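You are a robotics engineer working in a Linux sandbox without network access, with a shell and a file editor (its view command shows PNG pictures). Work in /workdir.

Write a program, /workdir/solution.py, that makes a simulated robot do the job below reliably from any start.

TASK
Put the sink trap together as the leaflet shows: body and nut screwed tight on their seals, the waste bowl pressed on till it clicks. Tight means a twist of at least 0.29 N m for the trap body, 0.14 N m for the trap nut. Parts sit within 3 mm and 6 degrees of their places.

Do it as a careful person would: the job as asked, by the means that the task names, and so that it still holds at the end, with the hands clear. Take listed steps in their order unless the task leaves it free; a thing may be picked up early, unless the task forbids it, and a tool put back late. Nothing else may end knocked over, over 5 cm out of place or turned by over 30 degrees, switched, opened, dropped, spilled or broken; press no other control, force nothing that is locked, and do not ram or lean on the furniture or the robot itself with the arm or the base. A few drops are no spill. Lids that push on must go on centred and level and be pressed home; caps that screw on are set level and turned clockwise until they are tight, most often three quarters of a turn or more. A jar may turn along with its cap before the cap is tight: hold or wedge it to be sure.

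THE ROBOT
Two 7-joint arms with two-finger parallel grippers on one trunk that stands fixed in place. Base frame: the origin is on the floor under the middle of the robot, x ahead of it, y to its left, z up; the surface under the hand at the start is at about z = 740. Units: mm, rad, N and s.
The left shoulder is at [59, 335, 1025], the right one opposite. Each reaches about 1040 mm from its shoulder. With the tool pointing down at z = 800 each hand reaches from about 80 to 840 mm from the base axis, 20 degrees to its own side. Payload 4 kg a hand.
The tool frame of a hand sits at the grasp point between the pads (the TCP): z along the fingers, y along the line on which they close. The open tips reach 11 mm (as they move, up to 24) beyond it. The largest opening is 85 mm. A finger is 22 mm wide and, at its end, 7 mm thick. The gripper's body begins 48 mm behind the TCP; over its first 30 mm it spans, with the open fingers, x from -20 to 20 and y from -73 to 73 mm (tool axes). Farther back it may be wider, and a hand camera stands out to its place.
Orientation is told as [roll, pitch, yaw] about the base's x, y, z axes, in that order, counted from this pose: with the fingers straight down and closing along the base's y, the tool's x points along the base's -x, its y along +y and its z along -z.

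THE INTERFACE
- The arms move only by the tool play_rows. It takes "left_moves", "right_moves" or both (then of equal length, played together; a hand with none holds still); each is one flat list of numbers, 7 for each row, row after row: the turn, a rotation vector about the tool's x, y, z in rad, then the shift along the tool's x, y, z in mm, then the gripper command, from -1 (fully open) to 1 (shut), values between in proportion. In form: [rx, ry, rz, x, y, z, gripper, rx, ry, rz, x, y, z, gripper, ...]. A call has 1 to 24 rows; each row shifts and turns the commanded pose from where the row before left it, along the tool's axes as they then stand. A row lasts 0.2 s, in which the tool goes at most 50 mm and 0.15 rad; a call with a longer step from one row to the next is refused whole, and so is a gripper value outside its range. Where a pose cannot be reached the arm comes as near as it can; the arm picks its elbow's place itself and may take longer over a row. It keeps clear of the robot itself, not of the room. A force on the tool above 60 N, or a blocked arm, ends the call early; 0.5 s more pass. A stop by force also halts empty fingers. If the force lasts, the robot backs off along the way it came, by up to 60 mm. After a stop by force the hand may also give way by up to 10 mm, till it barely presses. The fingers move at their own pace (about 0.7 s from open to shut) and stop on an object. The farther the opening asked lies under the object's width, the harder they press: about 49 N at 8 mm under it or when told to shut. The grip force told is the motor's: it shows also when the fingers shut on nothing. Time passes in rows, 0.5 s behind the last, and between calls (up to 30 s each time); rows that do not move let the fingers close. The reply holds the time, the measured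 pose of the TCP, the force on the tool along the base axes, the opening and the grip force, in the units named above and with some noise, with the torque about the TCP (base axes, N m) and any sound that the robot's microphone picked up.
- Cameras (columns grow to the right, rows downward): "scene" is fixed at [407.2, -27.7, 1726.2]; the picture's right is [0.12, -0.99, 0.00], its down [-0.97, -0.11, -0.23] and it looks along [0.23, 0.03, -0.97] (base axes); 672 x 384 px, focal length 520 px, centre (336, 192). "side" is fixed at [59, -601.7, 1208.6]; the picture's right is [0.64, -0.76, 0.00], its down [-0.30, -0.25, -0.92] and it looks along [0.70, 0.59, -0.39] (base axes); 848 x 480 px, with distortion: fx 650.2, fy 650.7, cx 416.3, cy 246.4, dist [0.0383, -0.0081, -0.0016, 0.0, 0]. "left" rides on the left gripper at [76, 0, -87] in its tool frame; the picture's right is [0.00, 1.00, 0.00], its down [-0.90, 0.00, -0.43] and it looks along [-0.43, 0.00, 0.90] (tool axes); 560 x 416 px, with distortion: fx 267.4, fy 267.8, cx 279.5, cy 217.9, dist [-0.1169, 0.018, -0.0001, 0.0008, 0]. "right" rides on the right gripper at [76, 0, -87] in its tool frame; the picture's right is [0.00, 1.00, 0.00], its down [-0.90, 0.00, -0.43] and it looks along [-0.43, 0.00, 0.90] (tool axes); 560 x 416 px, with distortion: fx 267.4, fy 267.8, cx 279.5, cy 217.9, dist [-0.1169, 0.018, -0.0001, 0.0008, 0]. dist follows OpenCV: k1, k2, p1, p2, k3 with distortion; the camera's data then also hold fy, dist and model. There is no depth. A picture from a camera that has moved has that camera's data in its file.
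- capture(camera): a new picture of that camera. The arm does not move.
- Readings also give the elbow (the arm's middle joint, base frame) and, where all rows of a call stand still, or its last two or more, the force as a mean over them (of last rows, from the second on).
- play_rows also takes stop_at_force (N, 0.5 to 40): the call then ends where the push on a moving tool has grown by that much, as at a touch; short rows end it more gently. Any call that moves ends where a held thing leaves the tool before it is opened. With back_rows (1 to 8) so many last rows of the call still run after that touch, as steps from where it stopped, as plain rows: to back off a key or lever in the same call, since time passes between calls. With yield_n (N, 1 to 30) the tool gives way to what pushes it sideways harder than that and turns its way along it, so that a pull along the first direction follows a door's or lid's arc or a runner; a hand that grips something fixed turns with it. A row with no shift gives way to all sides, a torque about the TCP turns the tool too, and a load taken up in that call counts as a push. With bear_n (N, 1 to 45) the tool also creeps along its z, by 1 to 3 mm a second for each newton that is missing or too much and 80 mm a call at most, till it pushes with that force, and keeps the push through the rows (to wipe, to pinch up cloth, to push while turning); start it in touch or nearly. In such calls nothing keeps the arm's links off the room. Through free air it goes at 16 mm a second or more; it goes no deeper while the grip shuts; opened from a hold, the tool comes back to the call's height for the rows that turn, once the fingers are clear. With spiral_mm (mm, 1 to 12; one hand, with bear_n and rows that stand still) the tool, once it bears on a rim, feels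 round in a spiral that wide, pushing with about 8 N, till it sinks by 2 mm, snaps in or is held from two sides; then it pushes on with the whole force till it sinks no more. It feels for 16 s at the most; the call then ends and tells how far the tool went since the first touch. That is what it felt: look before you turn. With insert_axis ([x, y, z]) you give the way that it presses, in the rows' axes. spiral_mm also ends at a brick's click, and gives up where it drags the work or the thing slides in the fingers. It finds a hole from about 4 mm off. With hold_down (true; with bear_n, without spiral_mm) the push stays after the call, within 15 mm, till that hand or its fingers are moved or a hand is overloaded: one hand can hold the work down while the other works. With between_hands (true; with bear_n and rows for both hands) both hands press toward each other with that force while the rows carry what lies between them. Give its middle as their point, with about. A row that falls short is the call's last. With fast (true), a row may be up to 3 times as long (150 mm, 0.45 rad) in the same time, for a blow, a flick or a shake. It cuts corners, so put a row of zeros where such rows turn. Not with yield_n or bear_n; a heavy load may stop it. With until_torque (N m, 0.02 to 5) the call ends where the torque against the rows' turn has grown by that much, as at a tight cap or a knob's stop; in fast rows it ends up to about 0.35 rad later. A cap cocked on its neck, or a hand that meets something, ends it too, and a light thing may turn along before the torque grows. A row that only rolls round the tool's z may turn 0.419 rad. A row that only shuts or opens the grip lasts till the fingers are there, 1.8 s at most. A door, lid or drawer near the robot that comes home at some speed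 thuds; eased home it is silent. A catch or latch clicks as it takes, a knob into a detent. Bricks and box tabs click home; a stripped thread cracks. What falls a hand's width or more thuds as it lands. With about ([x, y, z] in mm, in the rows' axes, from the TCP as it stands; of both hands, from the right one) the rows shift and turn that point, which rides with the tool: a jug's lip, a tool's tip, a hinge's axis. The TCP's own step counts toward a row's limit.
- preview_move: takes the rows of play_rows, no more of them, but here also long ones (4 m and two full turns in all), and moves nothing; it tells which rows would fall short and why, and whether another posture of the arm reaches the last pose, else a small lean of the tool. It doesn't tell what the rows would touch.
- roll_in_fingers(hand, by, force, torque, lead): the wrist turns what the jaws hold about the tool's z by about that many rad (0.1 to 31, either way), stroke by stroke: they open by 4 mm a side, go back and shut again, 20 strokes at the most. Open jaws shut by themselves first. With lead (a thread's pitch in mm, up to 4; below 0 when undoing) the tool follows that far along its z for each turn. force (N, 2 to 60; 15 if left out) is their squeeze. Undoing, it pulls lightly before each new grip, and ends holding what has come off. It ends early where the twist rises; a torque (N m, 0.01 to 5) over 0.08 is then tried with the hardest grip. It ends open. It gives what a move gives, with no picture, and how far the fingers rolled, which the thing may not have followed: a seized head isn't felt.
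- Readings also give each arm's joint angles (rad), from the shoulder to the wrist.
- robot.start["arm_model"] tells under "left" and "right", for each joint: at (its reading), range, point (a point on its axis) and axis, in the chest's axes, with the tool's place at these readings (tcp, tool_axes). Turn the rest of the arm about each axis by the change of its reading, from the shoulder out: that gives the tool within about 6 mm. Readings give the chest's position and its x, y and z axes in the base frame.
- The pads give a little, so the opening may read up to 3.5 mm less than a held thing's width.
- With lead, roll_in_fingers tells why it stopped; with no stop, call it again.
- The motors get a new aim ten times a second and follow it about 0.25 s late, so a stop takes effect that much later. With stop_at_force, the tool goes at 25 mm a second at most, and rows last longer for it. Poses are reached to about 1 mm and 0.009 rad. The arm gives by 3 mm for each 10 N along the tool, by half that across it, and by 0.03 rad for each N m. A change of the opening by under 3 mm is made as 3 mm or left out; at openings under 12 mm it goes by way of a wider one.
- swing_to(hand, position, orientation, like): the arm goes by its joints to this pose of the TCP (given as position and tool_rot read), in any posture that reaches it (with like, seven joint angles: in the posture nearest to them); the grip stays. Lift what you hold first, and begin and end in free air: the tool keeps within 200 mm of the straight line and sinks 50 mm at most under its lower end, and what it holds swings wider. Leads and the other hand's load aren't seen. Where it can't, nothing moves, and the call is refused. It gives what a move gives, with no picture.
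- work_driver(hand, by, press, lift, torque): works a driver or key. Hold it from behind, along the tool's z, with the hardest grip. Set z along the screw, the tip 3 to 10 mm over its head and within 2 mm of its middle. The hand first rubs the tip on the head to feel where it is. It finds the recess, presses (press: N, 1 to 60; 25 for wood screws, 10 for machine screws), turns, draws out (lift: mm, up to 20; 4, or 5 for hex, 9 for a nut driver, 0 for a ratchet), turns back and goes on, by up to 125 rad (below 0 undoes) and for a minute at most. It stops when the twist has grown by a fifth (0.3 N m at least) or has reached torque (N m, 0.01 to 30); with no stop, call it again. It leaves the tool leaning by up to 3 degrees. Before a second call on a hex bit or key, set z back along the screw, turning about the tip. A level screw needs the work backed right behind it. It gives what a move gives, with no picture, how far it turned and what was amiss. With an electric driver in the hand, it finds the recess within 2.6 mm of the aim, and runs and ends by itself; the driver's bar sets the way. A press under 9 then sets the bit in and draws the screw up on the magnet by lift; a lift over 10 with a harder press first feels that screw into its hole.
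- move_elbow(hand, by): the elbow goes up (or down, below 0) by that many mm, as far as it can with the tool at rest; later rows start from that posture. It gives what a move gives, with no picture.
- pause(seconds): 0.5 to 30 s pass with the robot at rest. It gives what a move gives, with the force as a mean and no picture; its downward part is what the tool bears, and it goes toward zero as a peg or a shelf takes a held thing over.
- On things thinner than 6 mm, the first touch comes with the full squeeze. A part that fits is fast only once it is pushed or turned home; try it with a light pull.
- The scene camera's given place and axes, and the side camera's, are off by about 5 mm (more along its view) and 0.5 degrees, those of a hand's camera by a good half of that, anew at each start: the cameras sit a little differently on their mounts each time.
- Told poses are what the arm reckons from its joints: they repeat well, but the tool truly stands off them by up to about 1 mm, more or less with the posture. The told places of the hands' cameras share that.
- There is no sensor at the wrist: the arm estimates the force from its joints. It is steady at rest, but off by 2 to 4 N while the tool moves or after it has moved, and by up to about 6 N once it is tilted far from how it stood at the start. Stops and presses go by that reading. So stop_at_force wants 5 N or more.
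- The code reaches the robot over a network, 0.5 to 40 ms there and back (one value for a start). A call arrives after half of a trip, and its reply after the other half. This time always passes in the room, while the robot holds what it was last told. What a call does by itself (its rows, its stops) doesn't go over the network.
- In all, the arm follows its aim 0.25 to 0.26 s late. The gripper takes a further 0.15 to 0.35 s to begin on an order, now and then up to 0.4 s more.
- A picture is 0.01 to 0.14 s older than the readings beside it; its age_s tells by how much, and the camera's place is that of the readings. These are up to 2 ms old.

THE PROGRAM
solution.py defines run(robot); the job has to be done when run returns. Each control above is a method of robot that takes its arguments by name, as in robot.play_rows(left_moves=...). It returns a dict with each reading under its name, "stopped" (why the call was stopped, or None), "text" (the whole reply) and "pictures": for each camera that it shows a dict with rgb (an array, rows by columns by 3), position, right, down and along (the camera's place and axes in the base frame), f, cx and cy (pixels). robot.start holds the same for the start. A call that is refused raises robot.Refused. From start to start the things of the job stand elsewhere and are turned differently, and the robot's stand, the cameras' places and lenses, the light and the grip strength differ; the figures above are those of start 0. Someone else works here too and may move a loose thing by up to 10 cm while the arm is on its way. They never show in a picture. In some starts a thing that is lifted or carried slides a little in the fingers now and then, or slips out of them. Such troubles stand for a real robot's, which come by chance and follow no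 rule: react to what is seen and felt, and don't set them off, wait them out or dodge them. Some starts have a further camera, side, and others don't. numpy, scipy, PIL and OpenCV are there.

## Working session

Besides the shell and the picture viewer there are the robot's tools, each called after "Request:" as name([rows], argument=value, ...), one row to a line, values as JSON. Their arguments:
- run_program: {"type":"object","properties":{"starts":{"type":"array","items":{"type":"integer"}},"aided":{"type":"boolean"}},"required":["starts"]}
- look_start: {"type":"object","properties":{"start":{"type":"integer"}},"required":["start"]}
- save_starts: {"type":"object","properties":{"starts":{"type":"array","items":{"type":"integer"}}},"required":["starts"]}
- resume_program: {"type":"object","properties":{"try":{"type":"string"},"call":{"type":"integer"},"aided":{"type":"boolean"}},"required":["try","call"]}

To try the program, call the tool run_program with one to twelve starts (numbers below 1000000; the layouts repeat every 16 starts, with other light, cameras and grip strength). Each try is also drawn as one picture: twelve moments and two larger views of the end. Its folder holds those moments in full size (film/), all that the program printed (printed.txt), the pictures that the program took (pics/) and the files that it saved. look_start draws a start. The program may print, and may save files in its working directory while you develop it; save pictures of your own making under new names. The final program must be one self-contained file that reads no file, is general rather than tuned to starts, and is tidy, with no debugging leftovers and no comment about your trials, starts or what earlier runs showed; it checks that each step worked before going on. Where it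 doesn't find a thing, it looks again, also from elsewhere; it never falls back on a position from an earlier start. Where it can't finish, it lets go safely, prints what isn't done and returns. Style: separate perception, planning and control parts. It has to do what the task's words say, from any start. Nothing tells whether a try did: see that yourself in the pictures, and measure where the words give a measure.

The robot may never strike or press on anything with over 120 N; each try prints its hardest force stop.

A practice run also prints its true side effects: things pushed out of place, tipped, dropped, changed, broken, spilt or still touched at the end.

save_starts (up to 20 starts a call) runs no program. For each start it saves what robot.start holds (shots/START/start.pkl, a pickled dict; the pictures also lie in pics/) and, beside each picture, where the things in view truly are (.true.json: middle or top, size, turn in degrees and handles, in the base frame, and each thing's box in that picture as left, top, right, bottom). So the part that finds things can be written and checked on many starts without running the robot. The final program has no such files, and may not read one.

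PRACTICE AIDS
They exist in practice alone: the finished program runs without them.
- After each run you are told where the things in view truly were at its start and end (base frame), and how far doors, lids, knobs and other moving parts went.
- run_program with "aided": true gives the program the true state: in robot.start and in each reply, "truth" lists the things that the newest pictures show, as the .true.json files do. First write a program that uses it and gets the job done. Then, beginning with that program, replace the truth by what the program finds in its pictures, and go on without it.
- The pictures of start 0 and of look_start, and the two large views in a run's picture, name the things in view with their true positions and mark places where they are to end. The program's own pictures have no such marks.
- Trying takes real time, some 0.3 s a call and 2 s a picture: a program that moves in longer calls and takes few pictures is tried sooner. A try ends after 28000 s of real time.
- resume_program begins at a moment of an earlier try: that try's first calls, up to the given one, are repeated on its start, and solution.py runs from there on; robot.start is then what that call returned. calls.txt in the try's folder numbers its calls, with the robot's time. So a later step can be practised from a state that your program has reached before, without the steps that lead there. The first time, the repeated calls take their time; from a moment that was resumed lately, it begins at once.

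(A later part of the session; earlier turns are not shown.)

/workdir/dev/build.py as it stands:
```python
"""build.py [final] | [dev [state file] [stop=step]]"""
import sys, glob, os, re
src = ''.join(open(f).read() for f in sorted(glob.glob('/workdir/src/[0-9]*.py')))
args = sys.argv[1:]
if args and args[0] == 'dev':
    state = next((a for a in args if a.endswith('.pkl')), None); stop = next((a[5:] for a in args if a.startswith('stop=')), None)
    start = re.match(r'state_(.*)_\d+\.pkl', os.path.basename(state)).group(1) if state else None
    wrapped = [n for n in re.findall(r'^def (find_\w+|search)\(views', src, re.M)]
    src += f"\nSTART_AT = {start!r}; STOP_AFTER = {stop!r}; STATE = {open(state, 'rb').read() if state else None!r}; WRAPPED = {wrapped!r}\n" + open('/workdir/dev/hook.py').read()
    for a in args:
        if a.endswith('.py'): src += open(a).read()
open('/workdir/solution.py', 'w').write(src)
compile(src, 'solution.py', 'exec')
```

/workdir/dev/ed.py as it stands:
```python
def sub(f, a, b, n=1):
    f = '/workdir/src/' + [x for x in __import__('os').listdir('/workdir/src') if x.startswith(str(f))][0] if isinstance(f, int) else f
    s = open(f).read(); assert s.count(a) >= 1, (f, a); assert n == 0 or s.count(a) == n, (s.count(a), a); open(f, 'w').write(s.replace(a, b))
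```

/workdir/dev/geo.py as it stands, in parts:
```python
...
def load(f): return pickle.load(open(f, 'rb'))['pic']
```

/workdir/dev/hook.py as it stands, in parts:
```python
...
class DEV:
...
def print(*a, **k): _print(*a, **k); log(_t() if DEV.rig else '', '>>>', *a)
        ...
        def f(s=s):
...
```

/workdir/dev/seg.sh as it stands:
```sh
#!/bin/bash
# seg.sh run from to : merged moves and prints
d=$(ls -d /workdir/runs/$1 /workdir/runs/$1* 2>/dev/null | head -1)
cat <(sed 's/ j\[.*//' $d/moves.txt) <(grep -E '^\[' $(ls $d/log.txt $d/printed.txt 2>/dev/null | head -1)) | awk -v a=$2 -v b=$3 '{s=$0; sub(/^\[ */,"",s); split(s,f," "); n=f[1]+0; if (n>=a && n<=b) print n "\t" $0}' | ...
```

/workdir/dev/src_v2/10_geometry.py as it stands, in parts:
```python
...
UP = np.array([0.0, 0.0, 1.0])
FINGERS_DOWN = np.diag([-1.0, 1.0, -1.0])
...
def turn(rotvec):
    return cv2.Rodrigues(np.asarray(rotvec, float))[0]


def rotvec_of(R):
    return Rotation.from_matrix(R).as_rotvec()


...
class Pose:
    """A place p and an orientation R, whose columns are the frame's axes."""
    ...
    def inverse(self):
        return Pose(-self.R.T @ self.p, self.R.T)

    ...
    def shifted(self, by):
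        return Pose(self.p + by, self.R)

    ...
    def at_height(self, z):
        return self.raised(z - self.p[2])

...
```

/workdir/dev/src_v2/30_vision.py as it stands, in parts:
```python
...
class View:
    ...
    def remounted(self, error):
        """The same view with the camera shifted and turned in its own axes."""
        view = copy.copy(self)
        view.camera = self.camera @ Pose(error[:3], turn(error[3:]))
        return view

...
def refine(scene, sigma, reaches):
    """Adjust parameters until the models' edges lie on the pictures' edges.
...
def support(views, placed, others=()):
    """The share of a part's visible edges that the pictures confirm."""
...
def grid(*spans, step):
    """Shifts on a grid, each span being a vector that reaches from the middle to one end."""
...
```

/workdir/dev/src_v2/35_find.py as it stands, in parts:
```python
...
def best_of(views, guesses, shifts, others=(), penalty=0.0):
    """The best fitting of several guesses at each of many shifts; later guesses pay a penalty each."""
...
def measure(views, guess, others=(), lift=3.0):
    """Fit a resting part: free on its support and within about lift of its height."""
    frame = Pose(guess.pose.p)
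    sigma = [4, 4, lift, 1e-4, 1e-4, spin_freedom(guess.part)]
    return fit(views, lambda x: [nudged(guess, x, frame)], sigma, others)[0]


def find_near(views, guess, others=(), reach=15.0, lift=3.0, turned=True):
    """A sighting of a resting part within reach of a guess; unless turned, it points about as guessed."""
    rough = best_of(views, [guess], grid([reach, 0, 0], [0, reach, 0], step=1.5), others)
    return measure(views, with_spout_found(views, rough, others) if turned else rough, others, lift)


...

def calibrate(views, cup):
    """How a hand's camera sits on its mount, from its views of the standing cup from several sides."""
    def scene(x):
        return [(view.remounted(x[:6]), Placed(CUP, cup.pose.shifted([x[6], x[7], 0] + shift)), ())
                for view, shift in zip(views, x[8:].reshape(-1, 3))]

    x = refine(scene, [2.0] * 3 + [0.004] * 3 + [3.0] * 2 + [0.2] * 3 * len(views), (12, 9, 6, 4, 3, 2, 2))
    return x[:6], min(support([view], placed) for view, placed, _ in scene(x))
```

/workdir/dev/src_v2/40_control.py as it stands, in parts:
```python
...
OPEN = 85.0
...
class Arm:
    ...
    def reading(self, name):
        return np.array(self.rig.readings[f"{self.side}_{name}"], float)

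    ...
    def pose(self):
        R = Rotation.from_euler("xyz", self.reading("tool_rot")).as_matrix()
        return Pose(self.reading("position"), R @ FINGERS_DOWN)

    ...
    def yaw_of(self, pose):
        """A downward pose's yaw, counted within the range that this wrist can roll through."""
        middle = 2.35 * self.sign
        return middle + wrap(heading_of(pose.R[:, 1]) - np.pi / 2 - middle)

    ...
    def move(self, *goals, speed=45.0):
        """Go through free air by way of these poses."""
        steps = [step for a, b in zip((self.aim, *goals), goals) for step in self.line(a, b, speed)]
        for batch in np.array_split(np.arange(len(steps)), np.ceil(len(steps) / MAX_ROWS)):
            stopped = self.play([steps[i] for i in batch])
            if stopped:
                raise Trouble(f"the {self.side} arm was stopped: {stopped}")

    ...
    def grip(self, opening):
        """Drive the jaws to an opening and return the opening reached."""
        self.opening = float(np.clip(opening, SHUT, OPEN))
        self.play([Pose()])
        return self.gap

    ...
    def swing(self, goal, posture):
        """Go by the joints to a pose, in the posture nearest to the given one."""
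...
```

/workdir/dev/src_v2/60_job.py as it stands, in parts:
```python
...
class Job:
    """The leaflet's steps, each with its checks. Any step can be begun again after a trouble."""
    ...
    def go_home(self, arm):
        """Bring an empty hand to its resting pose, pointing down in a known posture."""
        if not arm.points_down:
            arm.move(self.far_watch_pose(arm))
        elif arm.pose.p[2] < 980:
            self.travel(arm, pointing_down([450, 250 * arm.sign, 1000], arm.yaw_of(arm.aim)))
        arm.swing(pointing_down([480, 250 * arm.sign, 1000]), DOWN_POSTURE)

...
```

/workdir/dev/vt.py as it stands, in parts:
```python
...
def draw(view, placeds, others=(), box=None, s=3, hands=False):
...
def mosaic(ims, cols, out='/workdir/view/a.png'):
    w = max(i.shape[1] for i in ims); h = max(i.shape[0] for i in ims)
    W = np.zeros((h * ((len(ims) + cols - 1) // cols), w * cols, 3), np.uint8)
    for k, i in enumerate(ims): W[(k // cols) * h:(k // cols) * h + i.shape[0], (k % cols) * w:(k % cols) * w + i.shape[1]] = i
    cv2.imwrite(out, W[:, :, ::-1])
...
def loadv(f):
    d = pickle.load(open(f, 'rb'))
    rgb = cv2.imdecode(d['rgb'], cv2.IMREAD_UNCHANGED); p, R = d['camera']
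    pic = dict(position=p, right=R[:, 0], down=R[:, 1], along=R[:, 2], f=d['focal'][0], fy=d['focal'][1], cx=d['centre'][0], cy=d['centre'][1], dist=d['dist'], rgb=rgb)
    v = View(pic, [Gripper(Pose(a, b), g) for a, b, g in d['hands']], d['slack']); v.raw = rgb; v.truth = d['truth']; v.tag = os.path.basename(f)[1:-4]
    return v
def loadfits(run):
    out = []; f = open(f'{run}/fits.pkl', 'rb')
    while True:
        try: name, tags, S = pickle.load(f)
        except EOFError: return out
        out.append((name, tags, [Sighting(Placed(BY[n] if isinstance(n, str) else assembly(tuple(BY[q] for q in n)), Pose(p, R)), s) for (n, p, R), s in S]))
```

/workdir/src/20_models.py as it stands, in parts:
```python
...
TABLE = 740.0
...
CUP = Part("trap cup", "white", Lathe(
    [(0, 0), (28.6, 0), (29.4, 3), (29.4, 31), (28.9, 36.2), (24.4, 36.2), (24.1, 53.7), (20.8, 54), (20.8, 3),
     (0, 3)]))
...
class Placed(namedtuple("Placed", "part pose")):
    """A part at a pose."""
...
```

```bash
cd /workdir; python3 - <<'E'
exec(open('dev/ed.py').read())
s=open('src/35_find.py').read()
i=s.index('def calibrate')
s=s[:i]+'''def calibrate(views, cup):
    """How a hand's camera sits on its mount, from its views of the standing cup from several sides.

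    The shift is first solved from where each view alone puts the cup, then all is fitted together.
    """
    apparent = [find_near([view], cup, reach=18.0, lift=8.0).placed.pose.p - cup.pose.p for view in views]
    effects = np.vstack([np.hstack([-view.camera.R, np.eye(3)[:, :2]]) for view in views])
    rough = np.linalg.lstsq(effects, np.concatenate(apparent), rcond=None)[0]
    start = np.concatenate([rough[:3], np.zeros(3), rough[3:], np.zeros(3 * len(views))])

    def scene(change):
        x = start + change
        return [(view.remounted(x[:6]), Placed(CUP, cup.pose.shifted([x[6], x[7], 0] + shift)), ())
                for view, shift in zip(views, x[8:].reshape(-1, 3))]

    change = refine(scene, [2.5] * 3 + [0.005] * 3 + [3.0] * 2 + [0.2] * 3 * len(views), (5, 4, 3, 2, 2))
    return (start + change)[:6], min(support([view], placed) for view, placed, _ in scene(change))
'''
open('src/35_find.py','w').write(s)
E
cat > /tmp/c.py <<'E'
exec(open('/workdir/dev/vt.py').read())
for s in (0,1,2,3,4,6,7,8,9,10,11,12):
    run=f'runs/038_start{s}'; F=loadfits(run)
    for l in open(run+'/printed.txt'):
        if '  calibrate' in l:
            n=int(l[1:4]); fs=[f for f in sorted(glob.glob(run+'/v*.pkl')) if int(f[-8:-5])<=n][-4:]
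            V=[loadv(f) for f in fs]
            cup=[S[0].placed for name,tags,S in F if name=='find_near' and int(tags[0][:3])<n][-1]
            m,sc=calibrate(V,Placed(CUP,cup.pose.at_height(TABLE)))
            print(s,l.strip()[24:],'->',m[:3],np.degrees(m[3:]),round(sc,2))
E
python3 /tmp/c.py
```

```text
0  [1.93, 0.87, -1.74] [-0.1, 0.01, -0.01] 0.74 -> [ 2.06  0.87 -1.79] [-0.11 -0.04 -0.01] 0.74
0  [-1.64, 1.27, 0.81] [0.05, 0.13, -0.09] 0.76 -> [-1.81  1.36  0.84] [ 0.08  0.19 -0.11] 0.76
1  [0.07, -0.35, -1.79] [-0.19, 0.03, 0.11] 0.69 -> [ 0.03 -0.49 -1.86] [-0.25  0.04  0.15] 0.7
1  [-0.83, 2.55, -4.16] [0.08, 0.06, -0.14] 0.71 -> [-0.87  2.68 -4.21] [ 0.12  0.08 -0.17] 0.71
2  [2.1, 0.43, 2.76] [-0.1, -0.04, 0.03] 0.71 -> [2.29 0.4  2.83] [-0.11 -0.11  0.04] 0.72
2  [2.46, 0.5, 0.92] [0.02, 0.18, 0.0] 0.7 -> [2.53 0.56 0.94] [0.04 0.16 0.01] 0.7
3  [0.55, -0.41, -1.64] [0.06, -0.06, -0.09] 0.65 -> [ 0.64 -0.41 -1.69] [ 0.06 -0.09 -0.12] 0.65
3  [3.23, -0.24, -1.85] [-0.25, 0.11, 0.11] 0.69 -> [ 3.38 -0.39 -1.9 ] [-0.3   0.06  0.15] 0.68
4  [0.55, -0.63, 1.66] [0.0, 0.07, 0.1] 0.74 -> [ 0.52 -0.66  1.68] [-0.01  0.08  0.13] 0.74
4  [-0.61, -1.1, 1.33] [0.07, -0.04, -0.0] 0.7 -> [-0.65 -1.19  1.4 ] [ 0.04 -0.02 -0.02] 0.71
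6  [-0.98, -2.19, -8.03] [-0.04, -0.16, -0.08] 0.65 -> [-0.97 -2.38 -8.29] [-0.11 -0.17 -0.1 ] 0.65
6  [2.43, -1.29, -5.72] [-0.2, 0.02, 0.05] 0.68 -> [ 2.6  -1.6  -5.89] [-0.31 -0.04  0.06] 0.68
7  [1.91, -1.06, 3.38] [-0.02, 0.04, -0.06] 0.64 -> [ 2.02 -1.1   3.45] [-0.03 -0.   -0.08] 0.64
7  [-0.46, -0.06, 0.79] [-0.01, -0.03, 0.05] 0.06 -> [-2.24 -2.01 -0.7 ] [-0.01 -0.01  0.03] 0.05
7  [1.76, 1.34, 1.43] [0.16, 0.09, -0.09] 0.69 -> [1.83 1.48 1.48] [ 0.21  0.07 -0.12] 0.69
7  [2.21, -1.28, 3.37] [-0.06, 0.01, 0.03] 0.65 -> [ 2.37 -1.35  3.43] [-0.08 -0.05  0.04] 0.66
8  [2.62, 2.94, -4.63] [-0.01, 0.23, -0.43] 0.26 -> [ 4.31  4.24 -3.26] [ 0.09  0.21 -0.51] 0.27
8  [2.04, 4.82, -4.84] [-0.07, 0.19, -0.25] 0.28 -> [ 3.53  4.95 -5.08] [-0.    0.21 -0.35] 0.31
8  [2.26, 3.45, -5.49] [-0.04, 0.2, -0.25] 0.26 -> [ 3.81  5.16 -4.57] [ 0.07  0.14 -0.3 ] 0.36
8  [2.52, 3.15, -5.68] [-0.0, 0.2, -0.22] 0.28 -> [ 3.82  4.7  -3.7 ] [ 0.08  0.12 -0.16] 0.34
9  [-1.99, 1.26, -3.97] [0.06, -0.01, -0.01] 0.68 -> [-2.14  1.32 -4.08] [ 0.08  0.05 -0.01] 0.69
9  [-0.01, -1.64, -1.28] [0.05, -0.01, -0.0] 0.03 -> [ 4.45 -1.13 -0.34] [ 0.03 -0.01  0.01] 0.03
9  [-1.86, 1.15, -3.96] [0.08, 0.0, 0.02] 0.68 -> [-2.01  1.2  -4.05] [0.1  0.05 0.02] 0.68
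9  [-3.16, 1.26, -3.13] [-0.2, 0.02, 0.19] 0.67 -> [-3.42  1.24 -3.22] [-0.21  0.11  0.24] 0.67
10  [1.35, -0.42, -3.32] [0.03, 0.13, 0.02] 0.73 -> [ 1.36 -0.45 -3.39] [0.02 0.13 0.02] 0.73
10  [2.5, -2.97, -0.29] [0.1, 0.04, 0.0] 0.71 -> [ 2.68 -3.08 -0.31] [ 0.06 -0.03  0.01] 0.71
11  [-0.52, 2.49, -0.14] [-0.15, -0.22, 0.15] 0.7 -> [-0.42  2.58 -0.11] [-0.13 -0.27  0.19] 0.7
11  [0.27, 2.13, -2.66] [-0.08, 0.05, -0.03] 0.72 -> [ 0.26  2.21 -2.7 ] [-0.06  0.05 -0.03] 0.72
12  [-0.08, 0.6, -1.69] [-0.12, -0.03, 0.05] 0.74 -> [-0.08  0.57 -1.73] [-0.13 -0.03  0.07] 0.74
12  [-0.94, -1.14, 2.61] [0.05, 0.09, 0.15] 0.67 -> [-1.07 -1.18  2.64] [0.04 0.14 0.19] 0.67
```

```bash
cd /workdir; cat > /tmp/c.py <<'E'
exec(open('/workdir/dev/vt.py').read())
run='runs/038_start8'; F=loadfits(run); ims=[]
n=63; fs=[f for f in sorted(glob.glob(run+'/v*.pkl')) if int(f[-8:-5])<=n][-4:]
V=[loadv(f) for f in fs]
cup=[S[0].placed for name,tags,S in F if name=='find_near' and int(tags[0][:3])<n][-1]
cup=Placed(CUP,cup.pose.at_height(TABLE)); print(cup.pose.p, V[0].truth['trap cup'])
for v in V:
    r=find_near([v],cup,reach=18,lift=8); print(v.tag,r.score,r.placed.pose.p, v.camera.p, v.truth['trap cup']['centre'])
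    ims.append(draw(v,[r.placed],s=380))
m,sc=calibrate(V,cup)
for v in V:
    r=find_near([v.remounted(m)],cup,reach=18,lift=8); print(v.tag,r.score,r.placed.pose.p)
mosaic(ims,4)
E
python3 /tmp/c.py; dev/seg.sh 038_start8 52 63
```

```text
[419.08  -3.54 740.  ] {'name': 'trap cup', 'centre': [422.0, 0.0, 767.0], 'size': [58.0, 58.0, 54.0], 'yaw': -148.0, 'tilt': 0, 'foot_top_z': [740.0, 794.0]}
054r 0.3912083540541815 [417.73  -3.52 736.96] [412.2  -3.  921. ] [422.0, 0.0, 767.0]
056r 0.7769819968566826 [419.41  -3.86 733.16] [341.1  -3.1 916.3] [422.0, 0.0, 767.0]
059r 0.6583675809740802 [419.37   2.89 735.08] [412.7  72.6 916. ] [422.0, 0.0, 767.0]
062r 0.7260520635807804 [424.48   5.77 736.67] [494.2   7.8 915.4] [422.0, 0.0, 767.0]
054r 0.628112303849304 [421.79   0.87 739.83]
056r 0.7817217072521971 [422.16   0.39 739.43]
059r 0.6536433741458114 [423.69   0.39 741.32]
062r 0.7241429134981971 [422.16   1.34 742.93]
[ 52   69.0]   find_near 052r 0.1s: cup 0.80 [419.1  -3.5 735.3] tilt0.0 err[-2.9 -3.5 -4.7] tt0
[ 53   70.6] play r n5  [489.2, -3.8, 835.0] [-0.002, 0.0, -0.004] F[-0.5, -2.8, 0.3] T0.1 g83.8  
[ 55   71.9] play r n4  [418.4, -4.1, 830.6] [-0.002, -0.005, -0.005] F[1.1, -1.8, 0.1] T0.17 g83.8  
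[ 57   73.7] play r n5  [418.4, -3.6, 830.6] [0.0, 0.0, -1.503] F[0.3, -0.5, -1.3] T0.08 g83.8  
[ 58   74.4] play r n1  [418.4, -4.0, 830.2] [0.0, -0.001, -1.5] F[0.2, -0.4, -1.2] T0.09 g83.8  
[ 60   76.1] play r n5  [418.9, -3.5, 830.6] [0.0, 0.0, -3.002] F[0.3, -1.5, 0.6] T0.06 g83.8  
[ 61   76.8] play r n1  [419.1, -3.3, 829.4] [0.002, 0.0, -2.997] F[-0.5, -2.9, -0.4] T0.07 g83.8  
[ 63   79.4] play r n9  [420.0, -3.6, 829.7] [-0.002, 0.0, 0.0] F[-0.3, -3.3, 0.1] T0.03 g83.8  
[ 63   79.4]   calibrate [2.04, 4.82, -4.84] [-0.07, 0.19, -0.25] 0.28
[ 63   79.4] TROUBLE the cup did not stay put while the camera was checked against it
```

View /workdir/view/a.png

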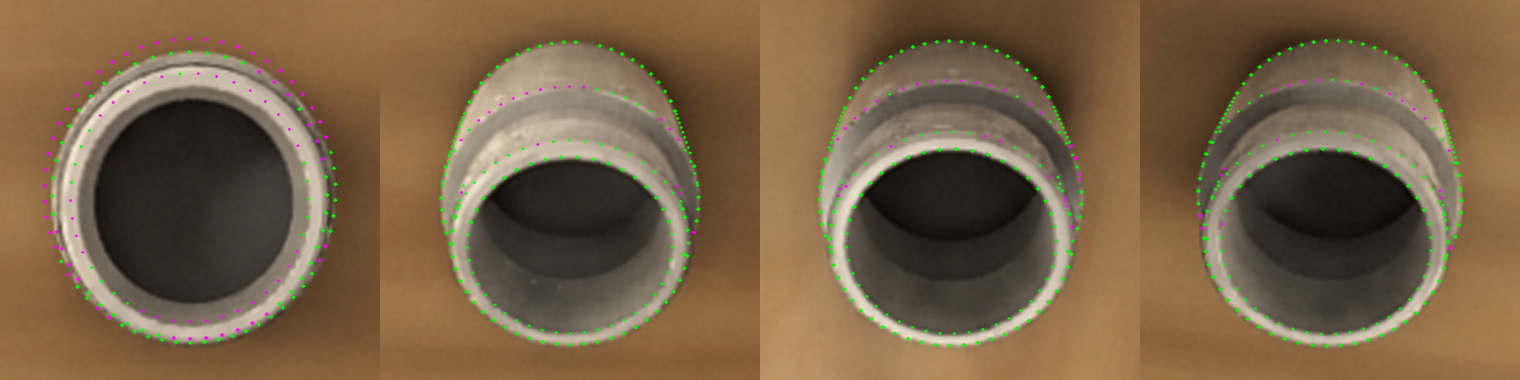

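```bash
cd /workdir; python3 - <<'E'
exec(open('dev/ed.py').read())
sub(35,'''    apparent = [find_near([view], cup, reach=18.0, lift=8.0).placed.pose.p - cup.pose.p for view in views]
''','''    shifts = grid([14, 0, 0], [0, 14, 0], [0, 0, 12], step=1.2)
    apparent = [measure([view], best_of([view], [cup], shifts)).placed.pose.p - cup.pose.p for view in views]
''')
E
cat > /tmp/c.py <<'E'
exec(open('/workdir/dev/vt.py').read())
for s in (0,1,2,3,4,6,7,8,9,10,11,12):
    run=f'runs/038_start{s}'; F=loadfits(run)
    for l in open(run+'/printed.txt'):
        if '  calibrate' in l:
            n=int(l[1:4]); fs=[f for f in sorted(glob.glob(run+'/v*.pkl')) if int(f[-8:-5])<=n][-4:]
            V=[loadv(f) for f in fs]
            cup=[S[0].placed for name,tags,S in F if name=='find_near' and int(tags[0][:3])<n][-1]
            t0=time.time(); m,sc=calibrate(V,Placed(CUP,cup.pose.at_height(TABLE)))
            print(s,l.strip()[24:],'->',m[:3],np.degrees(m[3:]),round(sc,2),round(time.time()-t0,1))
E
python3 /tmp/c.py
```

```text
0  [1.93, 0.87, -1.74] [-0.1, 0.01, -0.01] 0.74 -> [ 2.07  0.87 -1.79] [-0.11 -0.04 -0.01] 0.74 1.0
0  [-1.64, 1.27, 0.81] [0.05, 0.13, -0.09] 0.76 -> [-1.81  1.36  0.84] [ 0.09  0.19 -0.11] 0.76 0.8
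1  [0.07, -0.35, -1.79] [-0.19, 0.03, 0.11] 0.69 -> [ 0.04 -0.5  -1.87] [-0.25  0.04  0.15] 0.7 1.0
1  [-0.83, 2.55, -4.16] [0.08, 0.06, -0.14] 0.71 -> [-0.89  2.66 -4.22] [ 0.11  0.08 -0.17] 0.71 0.8
2  [2.1, 0.43, 2.76] [-0.1, -0.04, 0.03] 0.71 -> [2.3  0.42 2.83] [-0.1  -0.11  0.03] 0.72 0.8
2  [2.46, 0.5, 0.92] [0.02, 0.18, 0.0] 0.7 -> [2.53 0.57 0.95] [0.05 0.15 0.02] 0.7 0.8
3  [0.55, -0.41, -1.64] [0.06, -0.06, -0.09] 0.65 -> [ 0.62 -0.42 -1.67] [ 0.05 -0.09 -0.12] 0.66 0.8
3  [3.23, -0.24, -1.85] [-0.25, 0.11, 0.11] 0.69 -> [ 3.36 -0.41 -1.89] [-0.31  0.07  0.14] 0.69 0.8
4  [0.55, -0.63, 1.66] [0.0, 0.07, 0.1] 0.74 -> [ 0.55 -0.65  1.68] [-0.01  0.07  0.13] 0.74 0.8
4  [-0.61, -1.1, 1.33] [0.07, -0.04, -0.0] 0.7 -> [-0.65 -1.17  1.4 ] [ 0.05 -0.02 -0.02] 0.71 0.8
6  [-0.98, -2.19, -8.03] [-0.04, -0.16, -0.08] 0.65 -> [-0.96 -2.38 -8.31] [-0.11 -0.18 -0.1 ] 0.65 0.9
6  [2.43, -1.29, -5.72] [-0.2, 0.02, 0.05] 0.68 -> [ 2.59 -1.59 -5.9 ] [-0.31 -0.03  0.06] 0.68 0.8
7  [1.91, -1.06, 3.38] [-0.02, 0.04, -0.06] 0.64 -> [ 2.03 -1.1   3.45] [-0.03 -0.   -0.08] 0.64 0.9
7  [-0.46, -0.06, 0.79] [-0.01, -0.03, 0.05] 0.06 -> [ -2.27  -1.61 -13.88] [-0.    0.04 -0.02] 0.08 0.8
7  [1.76, 1.34, 1.43] [0.16, 0.09, -0.09] 0.69 -> [1.85 1.5  1.49] [ 0.22  0.06 -0.12] 0.69 0.8
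7  [2.21, -1.28, 3.37] [-0.06, 0.01, 0.03] 0.65 -> [ 2.37 -1.35  3.43] [-0.08 -0.05  0.04] 0.66 0.8
8  [2.62, 2.94, -4.63] [-0.01, 0.23, -0.43] 0.26 -> [ 4.32  4.24 -3.38] [ 0.08  0.2  -0.52] 0.27 0.7
8  [2.04, 4.82, -4.84] [-0.07, 0.19, -0.25] 0.28 -> [ 2.86  5.39 -4.61] [ 0.03  0.13 -0.39] 0.32 0.8
8  [2.26, 3.45, -5.49] [-0.04, 0.2, -0.25] 0.26 -> [ 3.87  5.06 -4.65] [ 0.    0.14 -0.31] 0.37 0.8
8  [2.52, 3.15, -5.68] [-0.0, 0.2, -0.22] 0.28 -> [ 3.76  4.74 -4.13] [ 0.04  0.13 -0.19] 0.33 1.0
9  [-1.99, 1.26, -3.97] [0.06, -0.01, -0.01] 0.68 -> [-2.16  1.33 -4.1 ] [ 0.08  0.06 -0.01] 0.69 0.8
9  [-0.01, -1.64, -1.28] [0.05, -0.01, -0.0] 0.03 -> [-3.67 -2.11 -6.4 ] [-0.   -0.    0.01] 0.04 0.8
9  [-1.86, 1.15, -3.96] [0.08, 0.0, 0.02] 0.68 -> [-2.01  1.21 -4.08] [0.1  0.05 0.02] 0.68 1.0
9  [-3.16, 1.26, -3.13] [-0.2, 0.02, 0.19] 0.67 -> [-3.4   1.25 -3.23] [-0.21  0.1   0.24] 0.67 0.8
10  [1.35, -0.42, -3.32] [0.03, 0.13, 0.02] 0.73 -> [ 1.37 -0.45 -3.4 ] [0.02 0.13 0.02] 0.73 0.9
10  [2.5, -2.97, -0.29] [0.1, 0.04, 0.0] 0.71 -> [ 2.68 -3.09 -0.31] [ 0.06 -0.02  0.  ] 0.71 0.8
11  [-0.52, 2.49, -0.14] [-0.15, -0.22, 0.15] 0.7 -> [-0.43  2.58 -0.12] [-0.13 -0.27  0.19] 0.7 0.8
11  [0.27, 2.13, -2.66] [-0.08, 0.05, -0.03] 0.72 -> [ 0.26  2.2  -2.73] [-0.06  0.05 -0.02] 0.72 1.0
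12  [-0.08, 0.6, -1.69] [-0.12, -0.03, 0.05] 0.74 -> [-0.08  0.57 -1.74] [-0.13 -0.03  0.07] 0.74 0.8
12  [-0.94, -1.14, 2.61] [0.05, 0.09, 0.15] 0.67 -> [-1.07 -1.18  2.64] [0.04 0.14 0.19] 0.67 1.0
```

```bash
cd /workdir; cat > /tmp/c.py <<'E'
exec(open('/workdir/dev/vt.py').read())
def calibrate(views, cup):
    shifts = grid([14, 0, 0], [0, 14, 0], [0, 0, 12], step=1.2)
    S=[measure([view], best_of([view], [cup], shifts)) for view in views]
    apparent = [s.placed.pose.p - cup.pose.p for s in S]
    effects = np.vstack([np.hstack([-view.camera.R, np.eye(3)[:, :2]]) for view in views])
    rough = np.linalg.lstsq(effects, np.concatenate(apparent), rcond=None)[0]
    res=np.concatenate(apparent)-effects@rough
    print('   res',res.round(1),[round(s.score,2) for s in S])
    start = np.concatenate([rough[:3], np.zeros(3), rough[3:], res])
    def scene(change):
        x = start + change
        return [(view.remounted(x[:6]), Placed(CUP, cup.pose.shifted([x[6], x[7], 0] + shift)), ())
                for view, shift in zip(views, x[8:].reshape(-1, 3))]
    return
for s in (0,1,6,8,11):
    run=f'runs/038_start{s}'; F=loadfits(run)
    for l in open(run+'/printed.txt'):
        if '  calibrate' in l:
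            n=int(l[1:4]); fs=[f for f in sorted(glob.glob(run+'/v*.pkl')) if int(f[-8:-5])<=n][-4:]
            V=[loadv(f) for f in fs]
            cup=[S[0].placed for name,tags,S in F if name=='find_near' and int(tags[0][:3])<n][-1]
            print(s,V[0].tag,V[0].focal,V[0].centre); calibrate(V,Placed(CUP,cup.pose.at_height(TABLE)))
E
python3 /tmp/c.py; grep -E "^\[ *(53|55|58|61) " runs/038_start8/moves.txt; python3 -c "
import pickle
S=pickle.load(open('shots/8/start.pkl','rb')); print(S['chest position'],S['chest axes']); print({k:v for k,v in S['pictures']['right'].items() if k!='rgb'})"; ls runs/038_start8/pics | head
```

```text
0 034r [267.4 267.8] [279.5 217.9]
   res [-0.2 -0.   0.6  0.3 -0.2 -0.5  0.1  0.3  0.2 -0.2 -0.1 -0.3] [np.float64(0.58), np.float64(0.77), np.float64(0.67), np.float64(0.7)]
0 052l [267.4 267.8] [279.5 217.9]
   res [-0.3  0.3  0.5  0.2 -0.1 -0.5  0.1 -0.1  0.2 -0.1 -0.  -0.2] [np.float64(0.57), np.float64(0.78), np.float64(0.77), np.float64(0.75)]
1 035r [267.4 267.8] [279.5 217.9]
   res [-0.4 -0.2  0.6  0.4  0.3 -1.1 -0.2 -0.1  0.2  0.1 -0.   0.3] [np.float64(0.57), np.float64(0.74), np.float64(0.64), np.float64(0.7)]
1 053l [267.4 267.8] [279.5 217.9]
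   res [-0.1  0.2 -0.4 -0.1 -0.2  0.5  0.2  0.   0.1 -0.1 -0.1 -0.2] [np.float64(0.59), np.float64(0.79), np.float64(0.76), np.float64(0.75)]
6 034r [267.4 267.8] [279.5 217.9]
   res [-0.3  0.1 -0.2  0.4 -0.1 -0.3 -0.1 -0.1 -0.2  0.1 -0.   0.6] [np.float64(0.46), np.float64(0.67), np.float64(0.68), np.float64(0.71)]
6 052l [267.4 267.8] [279.5 217.9]
   res [-0.3 -0.1  0.2  0.2 -0.1 -0.5 -0.2  0.4 -0.2  0.3 -0.1  0.5] [np.float64(0.5), np.float64(0.68), np.float64(0.69), np.float64(0.67)]
8 035r [267.4 267.8] [279.5 217.9]
   res [-0.8  0.6 -1.2  0.1 -0.9 -1.   1.1 -0.3  0.3 -0.4  0.7  1.8] [np.float64(0.64), np.float64(0.76), np.float64(0.68), np.float64(0.72)]
8 054r [267.4 267.8] [279.5 217.9]
   res [-0.7  0.3 -1.4 -0.1 -0.6 -1.2  1.  -0.5  0.5 -0.3  0.7  2.1] [np.float64(0.63), np.float64(0.78), np.float64(0.66), np.float64(0.73)]
8 073r [267.4 267.8] [279.5 217.9]
   res [-0.8  0.4 -1.   0.  -0.4 -1.6  0.9 -0.7  0.5 -0.1  0.8  2.2] [np.float64(0.65), np.float64(0.77), np.float64(0.7), np.float64(0.72)]
8 092r [267.4 267.8] [279.5 217.9]
   res [-0.7  0.2 -1.6  0.1 -0.4 -1.   0.9 -0.3  0.7 -0.3  0.6  1.9] [np.float64(0.63), np.float64(0.77), np.float64(0.68), np.float64(0.74)]
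11 034l [267.4 267.8] [279.5 217.9]
   res [-0.  -0.4 -0.2  0.   0.2  0.2 -0.2  0.2  0.2  0.2 -0.  -0.1] [np.float64(0.46), np.float64(0.71), np.float64(0.73), np.float64(0.73)]
11 052r [267.4 267.8] [279.5 217.9]
   res [ 0.   0.1  0.3 -0.  -0.1 -0.3  0.   0.1 -0.2 -0.1 -0.   0.2] [np.float64(0.49), np.float64(0.78), np.float64(0.56), np.float64(0.68)]
[ 53   70.6] play r n5  [489.2, -3.8, 835.0] [-0.002, 0.0, -0.004] F[-0.5, -2.8, 0.3] T0.1 g83.8   j[0.168, 0.976, -0.956, 1.436, 0.829, 1.162, 1.888]
[ 55   71.9] play r n4  [418.4, -4.1, 830.6] [-0.002, -0.005, -0.005] F[1.1, -1.8, 0.1] T0.17 g83.8   j[0.187, 0.901, -0.974, 1.655, 0.843, 1.059, 1.707]
[ 58   74.4] play r n1  [418.4, -4.0, 830.2] [0.0, -0.001, -1.5] F[0.2, -0.4, -1.2] T0.09 g83.8   j[0.845, 0.661, 0.169, 1.679, -0.141, 0.815, 1.03]
[ 61   76.8] play r n1  [419.1, -3.3, 829.4] [0.002, 0.0, -2.997] F[-0.5, -2.9, -0.4] T0.07 g83.8   j[1.29, 0.827, 0.932, 1.696, -0.761, 1.025, 0.054]
[0.0, 0.1, 1024.8] [[1.0, 0.0004, 0.0], [-0.0004, 1.0, 0.0], [0.0, 0.0, 1.0]]
{'position': array([ 391.5, -275.9, 1151. ]), 'right': array([ 0.0019,  1.    , -0.0019]), 'down': array([ 9.041e-01, -9.000e-04,  4.273e-01]), 'along': array([ 0.4273, -0.0025, -0.9041]), 'f': 267.4, 'cx': 279.5, 'cy': 217.9, 'fy': 267.8, 'dist': array([-1.169e-01,  1.800e-02, -1.000e-04,  8.000e-04,  0.000e+00]), 'model': 'radial', 'age_s': 0.124}
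000_left.json
000_left.png
000_right.json
000_right.png
000_scene.json
000_scene.png
000_side.json
000_side.png
008_left.json
008_left.png
```

```bash
cd /workdir; grep -h swin runs/038_start8/moves.txt runs/038_start2/moves.txt | cut -c1-220 | head -14; python3 -c "
import pickle
S=pickle.load(open('shots/8/start.pkl','rb')); M=S['arm_model']['right']; print(M['range']); print(M['point']); print(M['tcp'])"; grep -E "^\[ *(33|35|38|41|53|55|58|61) " runs/038_start0/moves.txt | sed 's/F\[.* j/ j/'
```

```text
[  3    3.1] swin l n0  [480.0, 249.8, 1000.3] [0.0, 0.0, 0.002] F[0.5, -5.0, 0.6] T0.02 g85.1   j[-0.377, 0.445, -0.829, 1.595, 0.34, 1.251, 2.628]
[  5    5.9] swin r n0  [479.6, -249.7, 999.9] [-0.002, 0.004, -0.002] F[-0.8, -1.5, 1.2] T0.12 g85.1   j[-0.374, 0.45, -0.831, 1.593, 0.346, 1.257, 2.623]
[  3    3.0] swin l n0  [479.8, 250.3, 999.5] [0.0, 0.0, 0.0] F[-0.1, -1.3, 0.8] T0.11 g85.2   j[-0.377, 0.447, -0.827, 1.597, 0.34, 1.25, 2.63]
[  5    5.7] swin r n0  [479.8, -249.7, 999.8] [0.0, 0.005, 0.0] F[0.4, -0.4, 0.9] T0.08 g85.2   j[-0.375, 0.45, -0.829, 1.592, 0.34, 1.257, 2.63]
[ 45   69.5] swin r n0  [479.9, -250.0, 1000.3] [0.0, 0.0, 0.002] F[0.2, 0.6, -1.3] T0.08 g84.5   j[-0.377, 0.447, -0.831, 1.595, 0.342, 1.253, 2.632]
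[ 64   91.5] swin r n0  [420.3, -240.0, 980.1] [0.016, 1.271, -1.557] F[-1.4, -2.3, 1.0] T-0.01 g84.5   j[-1.012, 0.848, -0.745, 1.948, -0.693, 1.157, 2.393]
[380  525.2] swin l n0  [479.5, 250.3, 999.7] [-0.004, 0.003, 0.0] F[-0.9, 1.6, 0.1] T0.02 g58.5   j[-0.38, 0.449, -0.831, 1.595, 0.34, 1.251, 2.632]
[448  615.2] swin r n0  [479.7, -249.4, 999.7] [-0.002, -0.002, 0.0] F[0.6, -0.9, -0.6] T0.08 g85.2   j[-0.379, 0.449, -0.838, 1.597, 0.349, 1.251, 2.62]
[450  622.1] swin l n0  [420.2, 240.0, 980.0] [0.01, 1.274, 1.583] F[-1.1, 0.8, -1.8] T0.02 g46.0   j[-0.993, 0.838, -0.71, 1.948, -0.712, 1.176, 2.407]
[498  788.8] swin r n0  [480.6, -250.2, 999.9] [0.0, 0.007, 0.0] F[0.7, 1.2, 0.5] T0.17 g68.5   j[-0.375, 0.454, -0.833, 1.587, 0.344, 1.262, 2.628]
[[-3.05433, 3.05433], [-2.19911, 2.19911], [-3.05433, 3.05433], [0.03491, 2.53073], [-3.05433, 3.05433], [-2.04204, 2.04204], [-3.05433, 3.05433]]
[[60.0, -330.0, -128.4], [56.6, -334.2, 0.0], [142.6, -411.5, 175.9], [229.2, -479.6, 355.2], [387.1, -343.3, 352.4], [468.9, -276.1, 349.3], [468.4, -276.2, 181.8]]
[468.0, -276.5, 39.8]
[ 33   54.4] play r n5  [488.2, -0.4, 834.0] [0.0, 0.002, 0.002]  j[0.3, 0.862, -0.654, 1.436, 0.565, 1.035, 2.068]
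[ 35   55.8] play r n4  [418.3, -0.8, 830.2] [0.0, -0.002, 0.004]  j[0.342, 0.773, -0.656, 1.653, 0.569, 0.913, 1.925]
[ 38   58.2] play r n1  [418.9, -1.0, 830.3] [0.002, -0.005, -1.497]  j[1.068, 0.703, 0.517, 1.681, -0.422, 0.873, 1.265]
[ 41   60.7] play r n1  [418.6, -1.4, 829.6] [0.002, -0.002, -3.002]  j[1.388, 0.944, 1.162, 1.693, -0.937, 1.171, 0.178]
[ 53   77.9] play l n4  [417.6, 1.5, 831.2] [0.0, -0.002, 0.0]  j[0.33, 0.778, -0.681, 1.655, 0.59, 0.923, 1.906]
[ 55   79.6] play l n5  [417.7, 1.0, 830.0] [0.002, 0.0, 1.499]  j[1.052, 0.698, 0.492, 1.684, -0.41, 0.864, 1.255]
[ 58   82.2] play l n5  [418.2, 0.9, 830.4] [0.0, 0.0, 3.002]  j[1.37, 0.911, 1.11, 1.695, -0.897, 1.131, 0.148]
[ 61   85.6] play l n9  [419.2, 0.1, 829.7] [-0.002, -0.005, -0.004]  j[0.169, 0.937, -1.031, 1.646, 0.895, 1.094, 1.677]
```

```bash
cd /workdir; grep -l "left the tool" runs/*/printed.txt runs/*/moves.txt runs/*/calls.txt 2>/dev/null | head -40; grep -h "slipped\|not in the fingers" runs/*/printed.txt | head -20; dev/seg.sh 038_start6 68 82 200
```

```text
runs/012_start13/printed.txt
runs/014_start3/printed.txt
runs/029_start5/printed.txt
runs/035_start0/printed.txt
runs/035_start8/printed.txt
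runs/038_start0/printed.txt
runs/038_start1/printed.txt
runs/038_start10/printed.txt
runs/038_start12/printed.txt
runs/038_start2/printed.txt
runs/038_start4/printed.txt
runs/038_start6/printed.txt
runs/038_start7/printed.txt
runs/038_start9/printed.txt
runs/035_start0/moves.txt
runs/035_start8/moves.txt
runs/038_start0/moves.txt
runs/038_start1/moves.txt
runs/038_start10/moves.txt
runs/038_start12/moves.txt
runs/038_start2/moves.txt
runs/038_start4/moves.txt
runs/038_start6/moves.txt
runs/038_start7/moves.txt
runs/038_start9/moves.txt
[117  159.4] TROUBLE the trap body is not in the fingers
fit body: the trap body is not in the fingers
[305  458.8] TROUBLE the pipe seal is not in the fingers
fit pipe seal: the pipe seal is not in the fingers
[326  484.9] TROUBLE the pipe seal is not in the fingers
fit pipe seal: the pipe seal is not in the fingers
[341  502.7] TROUBLE the pipe seal is not in the fingers
fit pipe seal: the pipe seal is not in the fingers
[361  527.4] TROUBLE the pipe seal is not in the fingers
fit pipe seal: the pipe seal is not in the fingers
[385  558.1] TROUBLE the pipe seal is not in the fingers
fit pipe seal: the pipe seal is not in the fingers
[405  583.2] TROUBLE the pipe seal is not in the fingers
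fit pipe seal: the pipe seal is not in the fingers
[424  607.1] TROUBLE the pipe seal is not in the fingers
fit pipe seal: the pipe seal is not in the fingers
[444  632.1] TROUBLE the pipe seal is not in the fingers
fit pipe seal: the pipe seal is not in the fingers
[ 47   69.2] TROUBLE the trap cup slipped out of the fingers
set out cup: the trap cup slipped out of the fingers
[ 68  111.1] play l n1  [620.0, 73.6, 889.8] [0.0, -0.004, 0.003] F[-1.0, 2.3, 1.6] T0.03 g18.1  
[ 69  112.3] play l n3  [617.9, 100.7, 889.6] [-0.002, 0.002, -0.004] F[2.1, -2.0, 0.7] T-0.05 g18.1  
[ 70  116.4] play l n18 {saf: 10.0} [617.8, 100.2, 801.9] [-0.002, 0.0, -0.004] F[1.9, 0.0, 0.1] T-0.1 g18.1  
[ 71  116.4]   find_near 071l 0.0s: seal 0.78 [617.7  74.6 752.2] tilt0.0 err[-0.3 -0.4  0.6] tt0
[ 72  117.2] play l n1  [617.8, 100.4, 801.5] [-0.002, 0.0, -0.004] F[1.8, -0.1, 0.0] T-0.09 g18.1  
[ 73  118.7] play l n5 {saf: 7.0} [617.7, 100.6, 777.5] [0.0, 0.002, 0.005] F[0.0, 0.3, 0.6] T0.11 g18.1  
[ 74  119.4] play l n1  [617.8, 100.6, 777.8] [0.0, 0.0, 0.005] F[0.0, 0.1, 0.7] T0.13 g18.1  
[ 75  120.7] play l n1  [617.8, 100.6, 777.9] [0.0, 0.0, 0.005] F[-0.1, 0.3, 0.8] T0.1 g5.7  
[ 76  122.1] play l n4  [617.6, 100.4, 789.4] [0.0, 0.0, 0.005] F[0.5, -0.2, 0.0] T-0.05 g5.7  
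[ 77  125.5] play l n16  [424.8, 25.4, 833.8] [0.004, -0.002, -0.002] F[1.4, 0.3, -0.9] T-0.13 g0.0 stopped in row 16 the held thing left the tool;  
[ 77  125.5] TROUBLE the cup seal slipped out of the fingers
[ 78  126.6] play l n1  [424.9, 25.5, 833.8] [0.004, -0.003, -0.002] F[0.9, 1.8, -0.5] T-0.06 g18.1  
[ 79  128.1] play l n5  [424.4, 25.5, 890.7] [0.002, -0.003, -0.002] F[-0.3, -0.9, -1.1] T-0.06 g18.1  
[ 80  129.1] paus r n0 {'seconds': 0.5} [417.5, -118.6, 828.9] [0.002, 1.417, -1.57] F[-1.0, -1.2, 2.8] T0.17 g84.4  
[ 80  129.1] ===== fit_cup_seal
[ 81  130.8] play l n6  [417.6, -2.9, 856.8] [0.004, -0.002, -0.002] F[0.2, -0.7, -0.8] T0.01 g18.1  
```

```bash
cd /workdir; grep -H "left the tool" runs/*/moves.txt | sed 's/ j\[.*//; s/the commanded pose.*//' | awk '{print}' | grep -v "g5[0-9]\.\|g3[4-6]\." | cut -c1-190; grep -B3 -A3 "left the tool" runs/012_start13/printed.txt runs/014_start3/printed.txt runs/029_start5/printed.txt -h | cut -c1-200 | head -40;  grep -l "body is not in the fingers" runs/*/printed.txt; sed -n 1,12p runs/038_start6/calls.txt | cut -c1-200
```

```text
runs/035_start0/moves.txt:[397  680.2] play r n4  [418.9, 1.4, 959.7] [-0.005, -0.003, 0.002] F[-0.9, 0.2, 1.6] T-0.03 g45.4 stopped in row 2 (right hand): the held thing left the tool; 
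runs/035_start8/moves.txt:[ 47   69.2] play r n6  [388.0, -142.1, 801.7] [0.002, 0.002, -0.002] F[-0.7, 0.0, -0.7] T0.15 g48.0 stopped in row 6 (right hand): the held thing left the tool; 
runs/038_start0/moves.txt:[448  733.7] play r n4  [417.4, 0.6, 959.6] [0.003, -0.002, 0.004] F[-0.8, -0.1, 1.2] T-0.11 g45.4 stopped in row 2 (right hand): the held thing left the tool; 
runs/038_start10/moves.txt:[570  865.1] play r n4  [418.2, 4.7, 959.2] [0.0, 0.005, 0.005] F[0.2, -1.7, 2.4] T-0.15 g45.2 stopped in row 2 (right hand): the held thing left the tool; 
runs/038_start12/moves.txt:[291  418.9] play l n2  [420.2, -0.5, 888.7] [-0.005, 0.0, 0.097] F[-0.5, -0.5, -0.5] T-0.22 g33.9 stopped in row 2 (left hand): the held thing left the tool; 
runs/038_start12/moves.txt:[393  659.2] play r n4  [420.9, -0.7, 975.0] [0.004, 0.0, -0.005] F[-2.9, 0.8, -1.5] T-0.04 g45.6 stopped in row 4 (right hand): the held thing left the tool; 
runs/038_start2/moves.txt:[546  846.7] play r n4  [421.5, -1.1, 959.0] [-0.002, -0.003, 0.002] F[1.2, -0.2, 1.0] T0.08 g45.2 stopped in row 2 (right hand): the held thing left the tool; 
runs/038_start4/moves.txt:[479  787.0] play r n4  [420.9, -2.0, 959.1] [0.0, -0.007, -0.003] F[0.3, 1.5, 4.0] T0.12 g42.2 stopped in row 2 (right hand): the held thing left the tool; 
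runs/038_start6/moves.txt:[ 77  125.5] play l n16  [424.8, 25.4, 833.8] [0.004, -0.002, -0.002] F[1.4, 0.3, -0.9] T-0.13 g0.0 stopped in row 16 (left hand): the held thing left the tool; 
runs/038_start9/moves.txt:[385  552.2] play l n2  [420.9, -0.8, 887.6] [-0.003, -0.004, 0.249] F[0.9, 0.9, -0.5] T0.07 g33.9 stopped in row 2 (left hand): the held thing left the tool; 
runs/038_start9/moves.txt:[483  785.5] play r n4  [420.3, 1.1, 958.6] [0.0, 0.003, 0.002] F[1.8, -2.3, -1.0] T0.0 g45.5 stopped in row 3 (right hand): the held thing left the tool; 
pipe seal out2 769.8 38.3 0.6 [(15, 0, 38.3, None), (14, 0, 38.3, None), (15, 0, 38.3, None), (16, 0, 38.3, None)]
pipe seal out.5 770.1 39.1 0.9 [(15, 0, 39.1, None), (15, 0, 39.1, None), (16, 0, 39.1, None), (15, 0, 39.1, None)]
pipe seal out1 770.5 39.7 0.1 [(15, 0, 39.7, None), (15, 0, 39.7, None), (16, 0, 39.7, None), (16, 0, 39.7, None)]
pipe seal wall 779.3 6.7 46.8 [(35, 14, 0.0, None), (37, 14, 0.0, 'stopped in row 1 (left hand): the held thing left the tool; the commanded pose is now the measured one'), (84, 14, 0.0, None), (44, 1
pipe seal wall 777.7 1.7 39.4 [(33, 14, 0.0, 'stopped in row 2 (left hand): the held thing left the tool; the commanded pose is now the measured one'), (85, 14, 0.0, None), (84, 14, 0.0, None), (44, 1
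--
grip left t 8.4 p [624.9, 39.9, 786.3] [0.0, 0.0, 0.0] F [-0.2, -0.6, -1.7] T [0.1, 0.03, 0.06] gap 58.1 45.6  
   go stopped stopped in row 5 (left hand): the held thing left the tool; the commanded pose is now the measured one
grip left t 14.3 p [419.7, -0.1, 784.6] [0.003, -0.002, 0.0] F [-0.2, -0.4, 0.7] T [0.06, -0.03, 0.02] gap 70.0 0.0  
   truth trap cup [579.0, 32.0, 767.0] yaw 100.0 tilt 0 [740.0, 794.0] {}
w [419.7  -0.1]
--
   truth waste bowl [421.0, 1.0, 916.0] yaw -90.0 tilt 0 [895.0, 937.0] {}
   truth dip pipe [421.0, 1.0, 861.0] yaw -87.0 tilt 0 [811.0, 911.0] {}
   truth trap cup [421.0, 0.0, 767.0] yaw 64.0 tilt 0 [740.0, 794.0] {}
45 t 573.3 [421.2, 0.6, 959.1] [-0.004, -0.007, 0.0] F [-0.3, 0.3, 1.8] T [-0.14, -0.24, 0.0] 45.1 stopped in row 10 (right hand): the held thing left the tool; the commanded pose is now the measured 
   truth waste bowl [420.0, 0.0, 916.0] yaw -90.0 tilt 0 [895.0, 937.0] {}
   truth dip pipe [420.0, 0.0, 861.0] yaw -87.0 tilt 0 [811.0, 911.0] {}
   truth trap cup [420.0, 0.0, 767.0] yaw 64.0 tilt 0 [740.0, 794.0] {}
runs/035_start3/printed.txt
1 1.1 s pause
2 1.8 s play_rows
3 4.2 s swing_to
4 4.9 s play_rows
5 21.0 s swing_to
6 22.7 s play_rows
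7 22.7 s capture
8 24.5 s play_rows
9 24.5 s capture
10 37.6 s play_rows
11 39.4 s play_rows
12 40.4 s pause
```

```bash
cd /workdir; python3 - <<'E'
exec(open('dev/ed.py').read())
sub(35,'''    rough = np.linalg.lstsq(effects, np.concatenate(apparent), rcond=None)[0]
    start = np.concatenate([rough[:3], np.zeros(3), rough[3:], np.zeros(3 * len(views))])
''','''    rough = np.linalg.lstsq(effects, apparent, rcond=None)[0]
    start = np.concatenate([rough[:3], np.zeros(3), rough[3:], apparent - effects @ rough])
''')
sub(35,'''    apparent = [measure([view], best_of([view], [cup], shifts)).placed.pose.p - cup.pose.p for view in views]
''','''    apparent = np.ravel([measure([view], best_of([view], [cup], shifts)).placed.pose.p - cup.pose.p for view in views])
''')
E
cat > dev/x_probe.py <<'E'

def tp(p, yaw, pitch): return Pose(p, turn(yaw * UP) @ turn([0, pitch, 0]) @ FINGERS_DOWN)
def _run(robot):
    job = Job(robot); rig = job.rig
    for a in rig.arms: a.grip(OPEN); job.go_home(a)
    def preview(a, *goals):
        steps = [x.inverse() @ y for x, y in zip((a.aim, *goals), goals)]
        rows = [round(float(v), 6) for s in steps for v in (*rotvec_of(s.R), *s.p, -1)]
        try: r = robot.preview_move(**{a.side + '_moves': rows}); print({k: v for k, v in r.items() if not k.startswith(('left_', 'right_', 'chest', 'truth'))})
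        except Exception as e: print('EXC', e)
    a = rig.right
    preview(a, tp([400, -270, 900], -1.57, 0), tp([375, -270, 790], -1.57, 0.9), tp([375, -270, 790], -1.57, -0.7))
    preview(a, tp([700, -270, 900], 0, 0), tp([720, -270, 790], 0, 0.9))
    preview(a, tp([375, -200, 900], 0, 0), tp([375, -200, 790], 0, -0.9))
    preview(a, tp([480, 200, 1000], 0, 0))
    for a in rig.arms:
        s = a.sign
        a.move(tp([375, 270 * s, 880], s * np.pi / 2, 0))
        for pitch in (0.9, 0, -0.7, 0, 0.9, 0):
            a.move(tp([375, 270 * s, 800], s * np.pi / 2, pitch)); print(a.side, pitch, a.reading('joint angles').round(2).tolist(), a.reading('elbow'), a.pose.p, a.reading('wrist_force'))
        a.move(tp([420, 0, 900], 0, 0))
        for yaw in (0, 1.5, 3.0, 0):
            q = a.reading('joint angles'); q[6] -= s * (s * yaw - a.yaw_of(a.pose)); a.swing(tp([420, 0, 900], s * yaw, 0), q); print('spin', yaw, a.reading('joint angles').round(2).tolist(), a.pose.p, rig.readings['t'])
        a.move(tp([430, 400 * s, 1000], 0, 0))
E
python3 dev/build.py dev dev/x_probe.py
```

```text
(no output)
```

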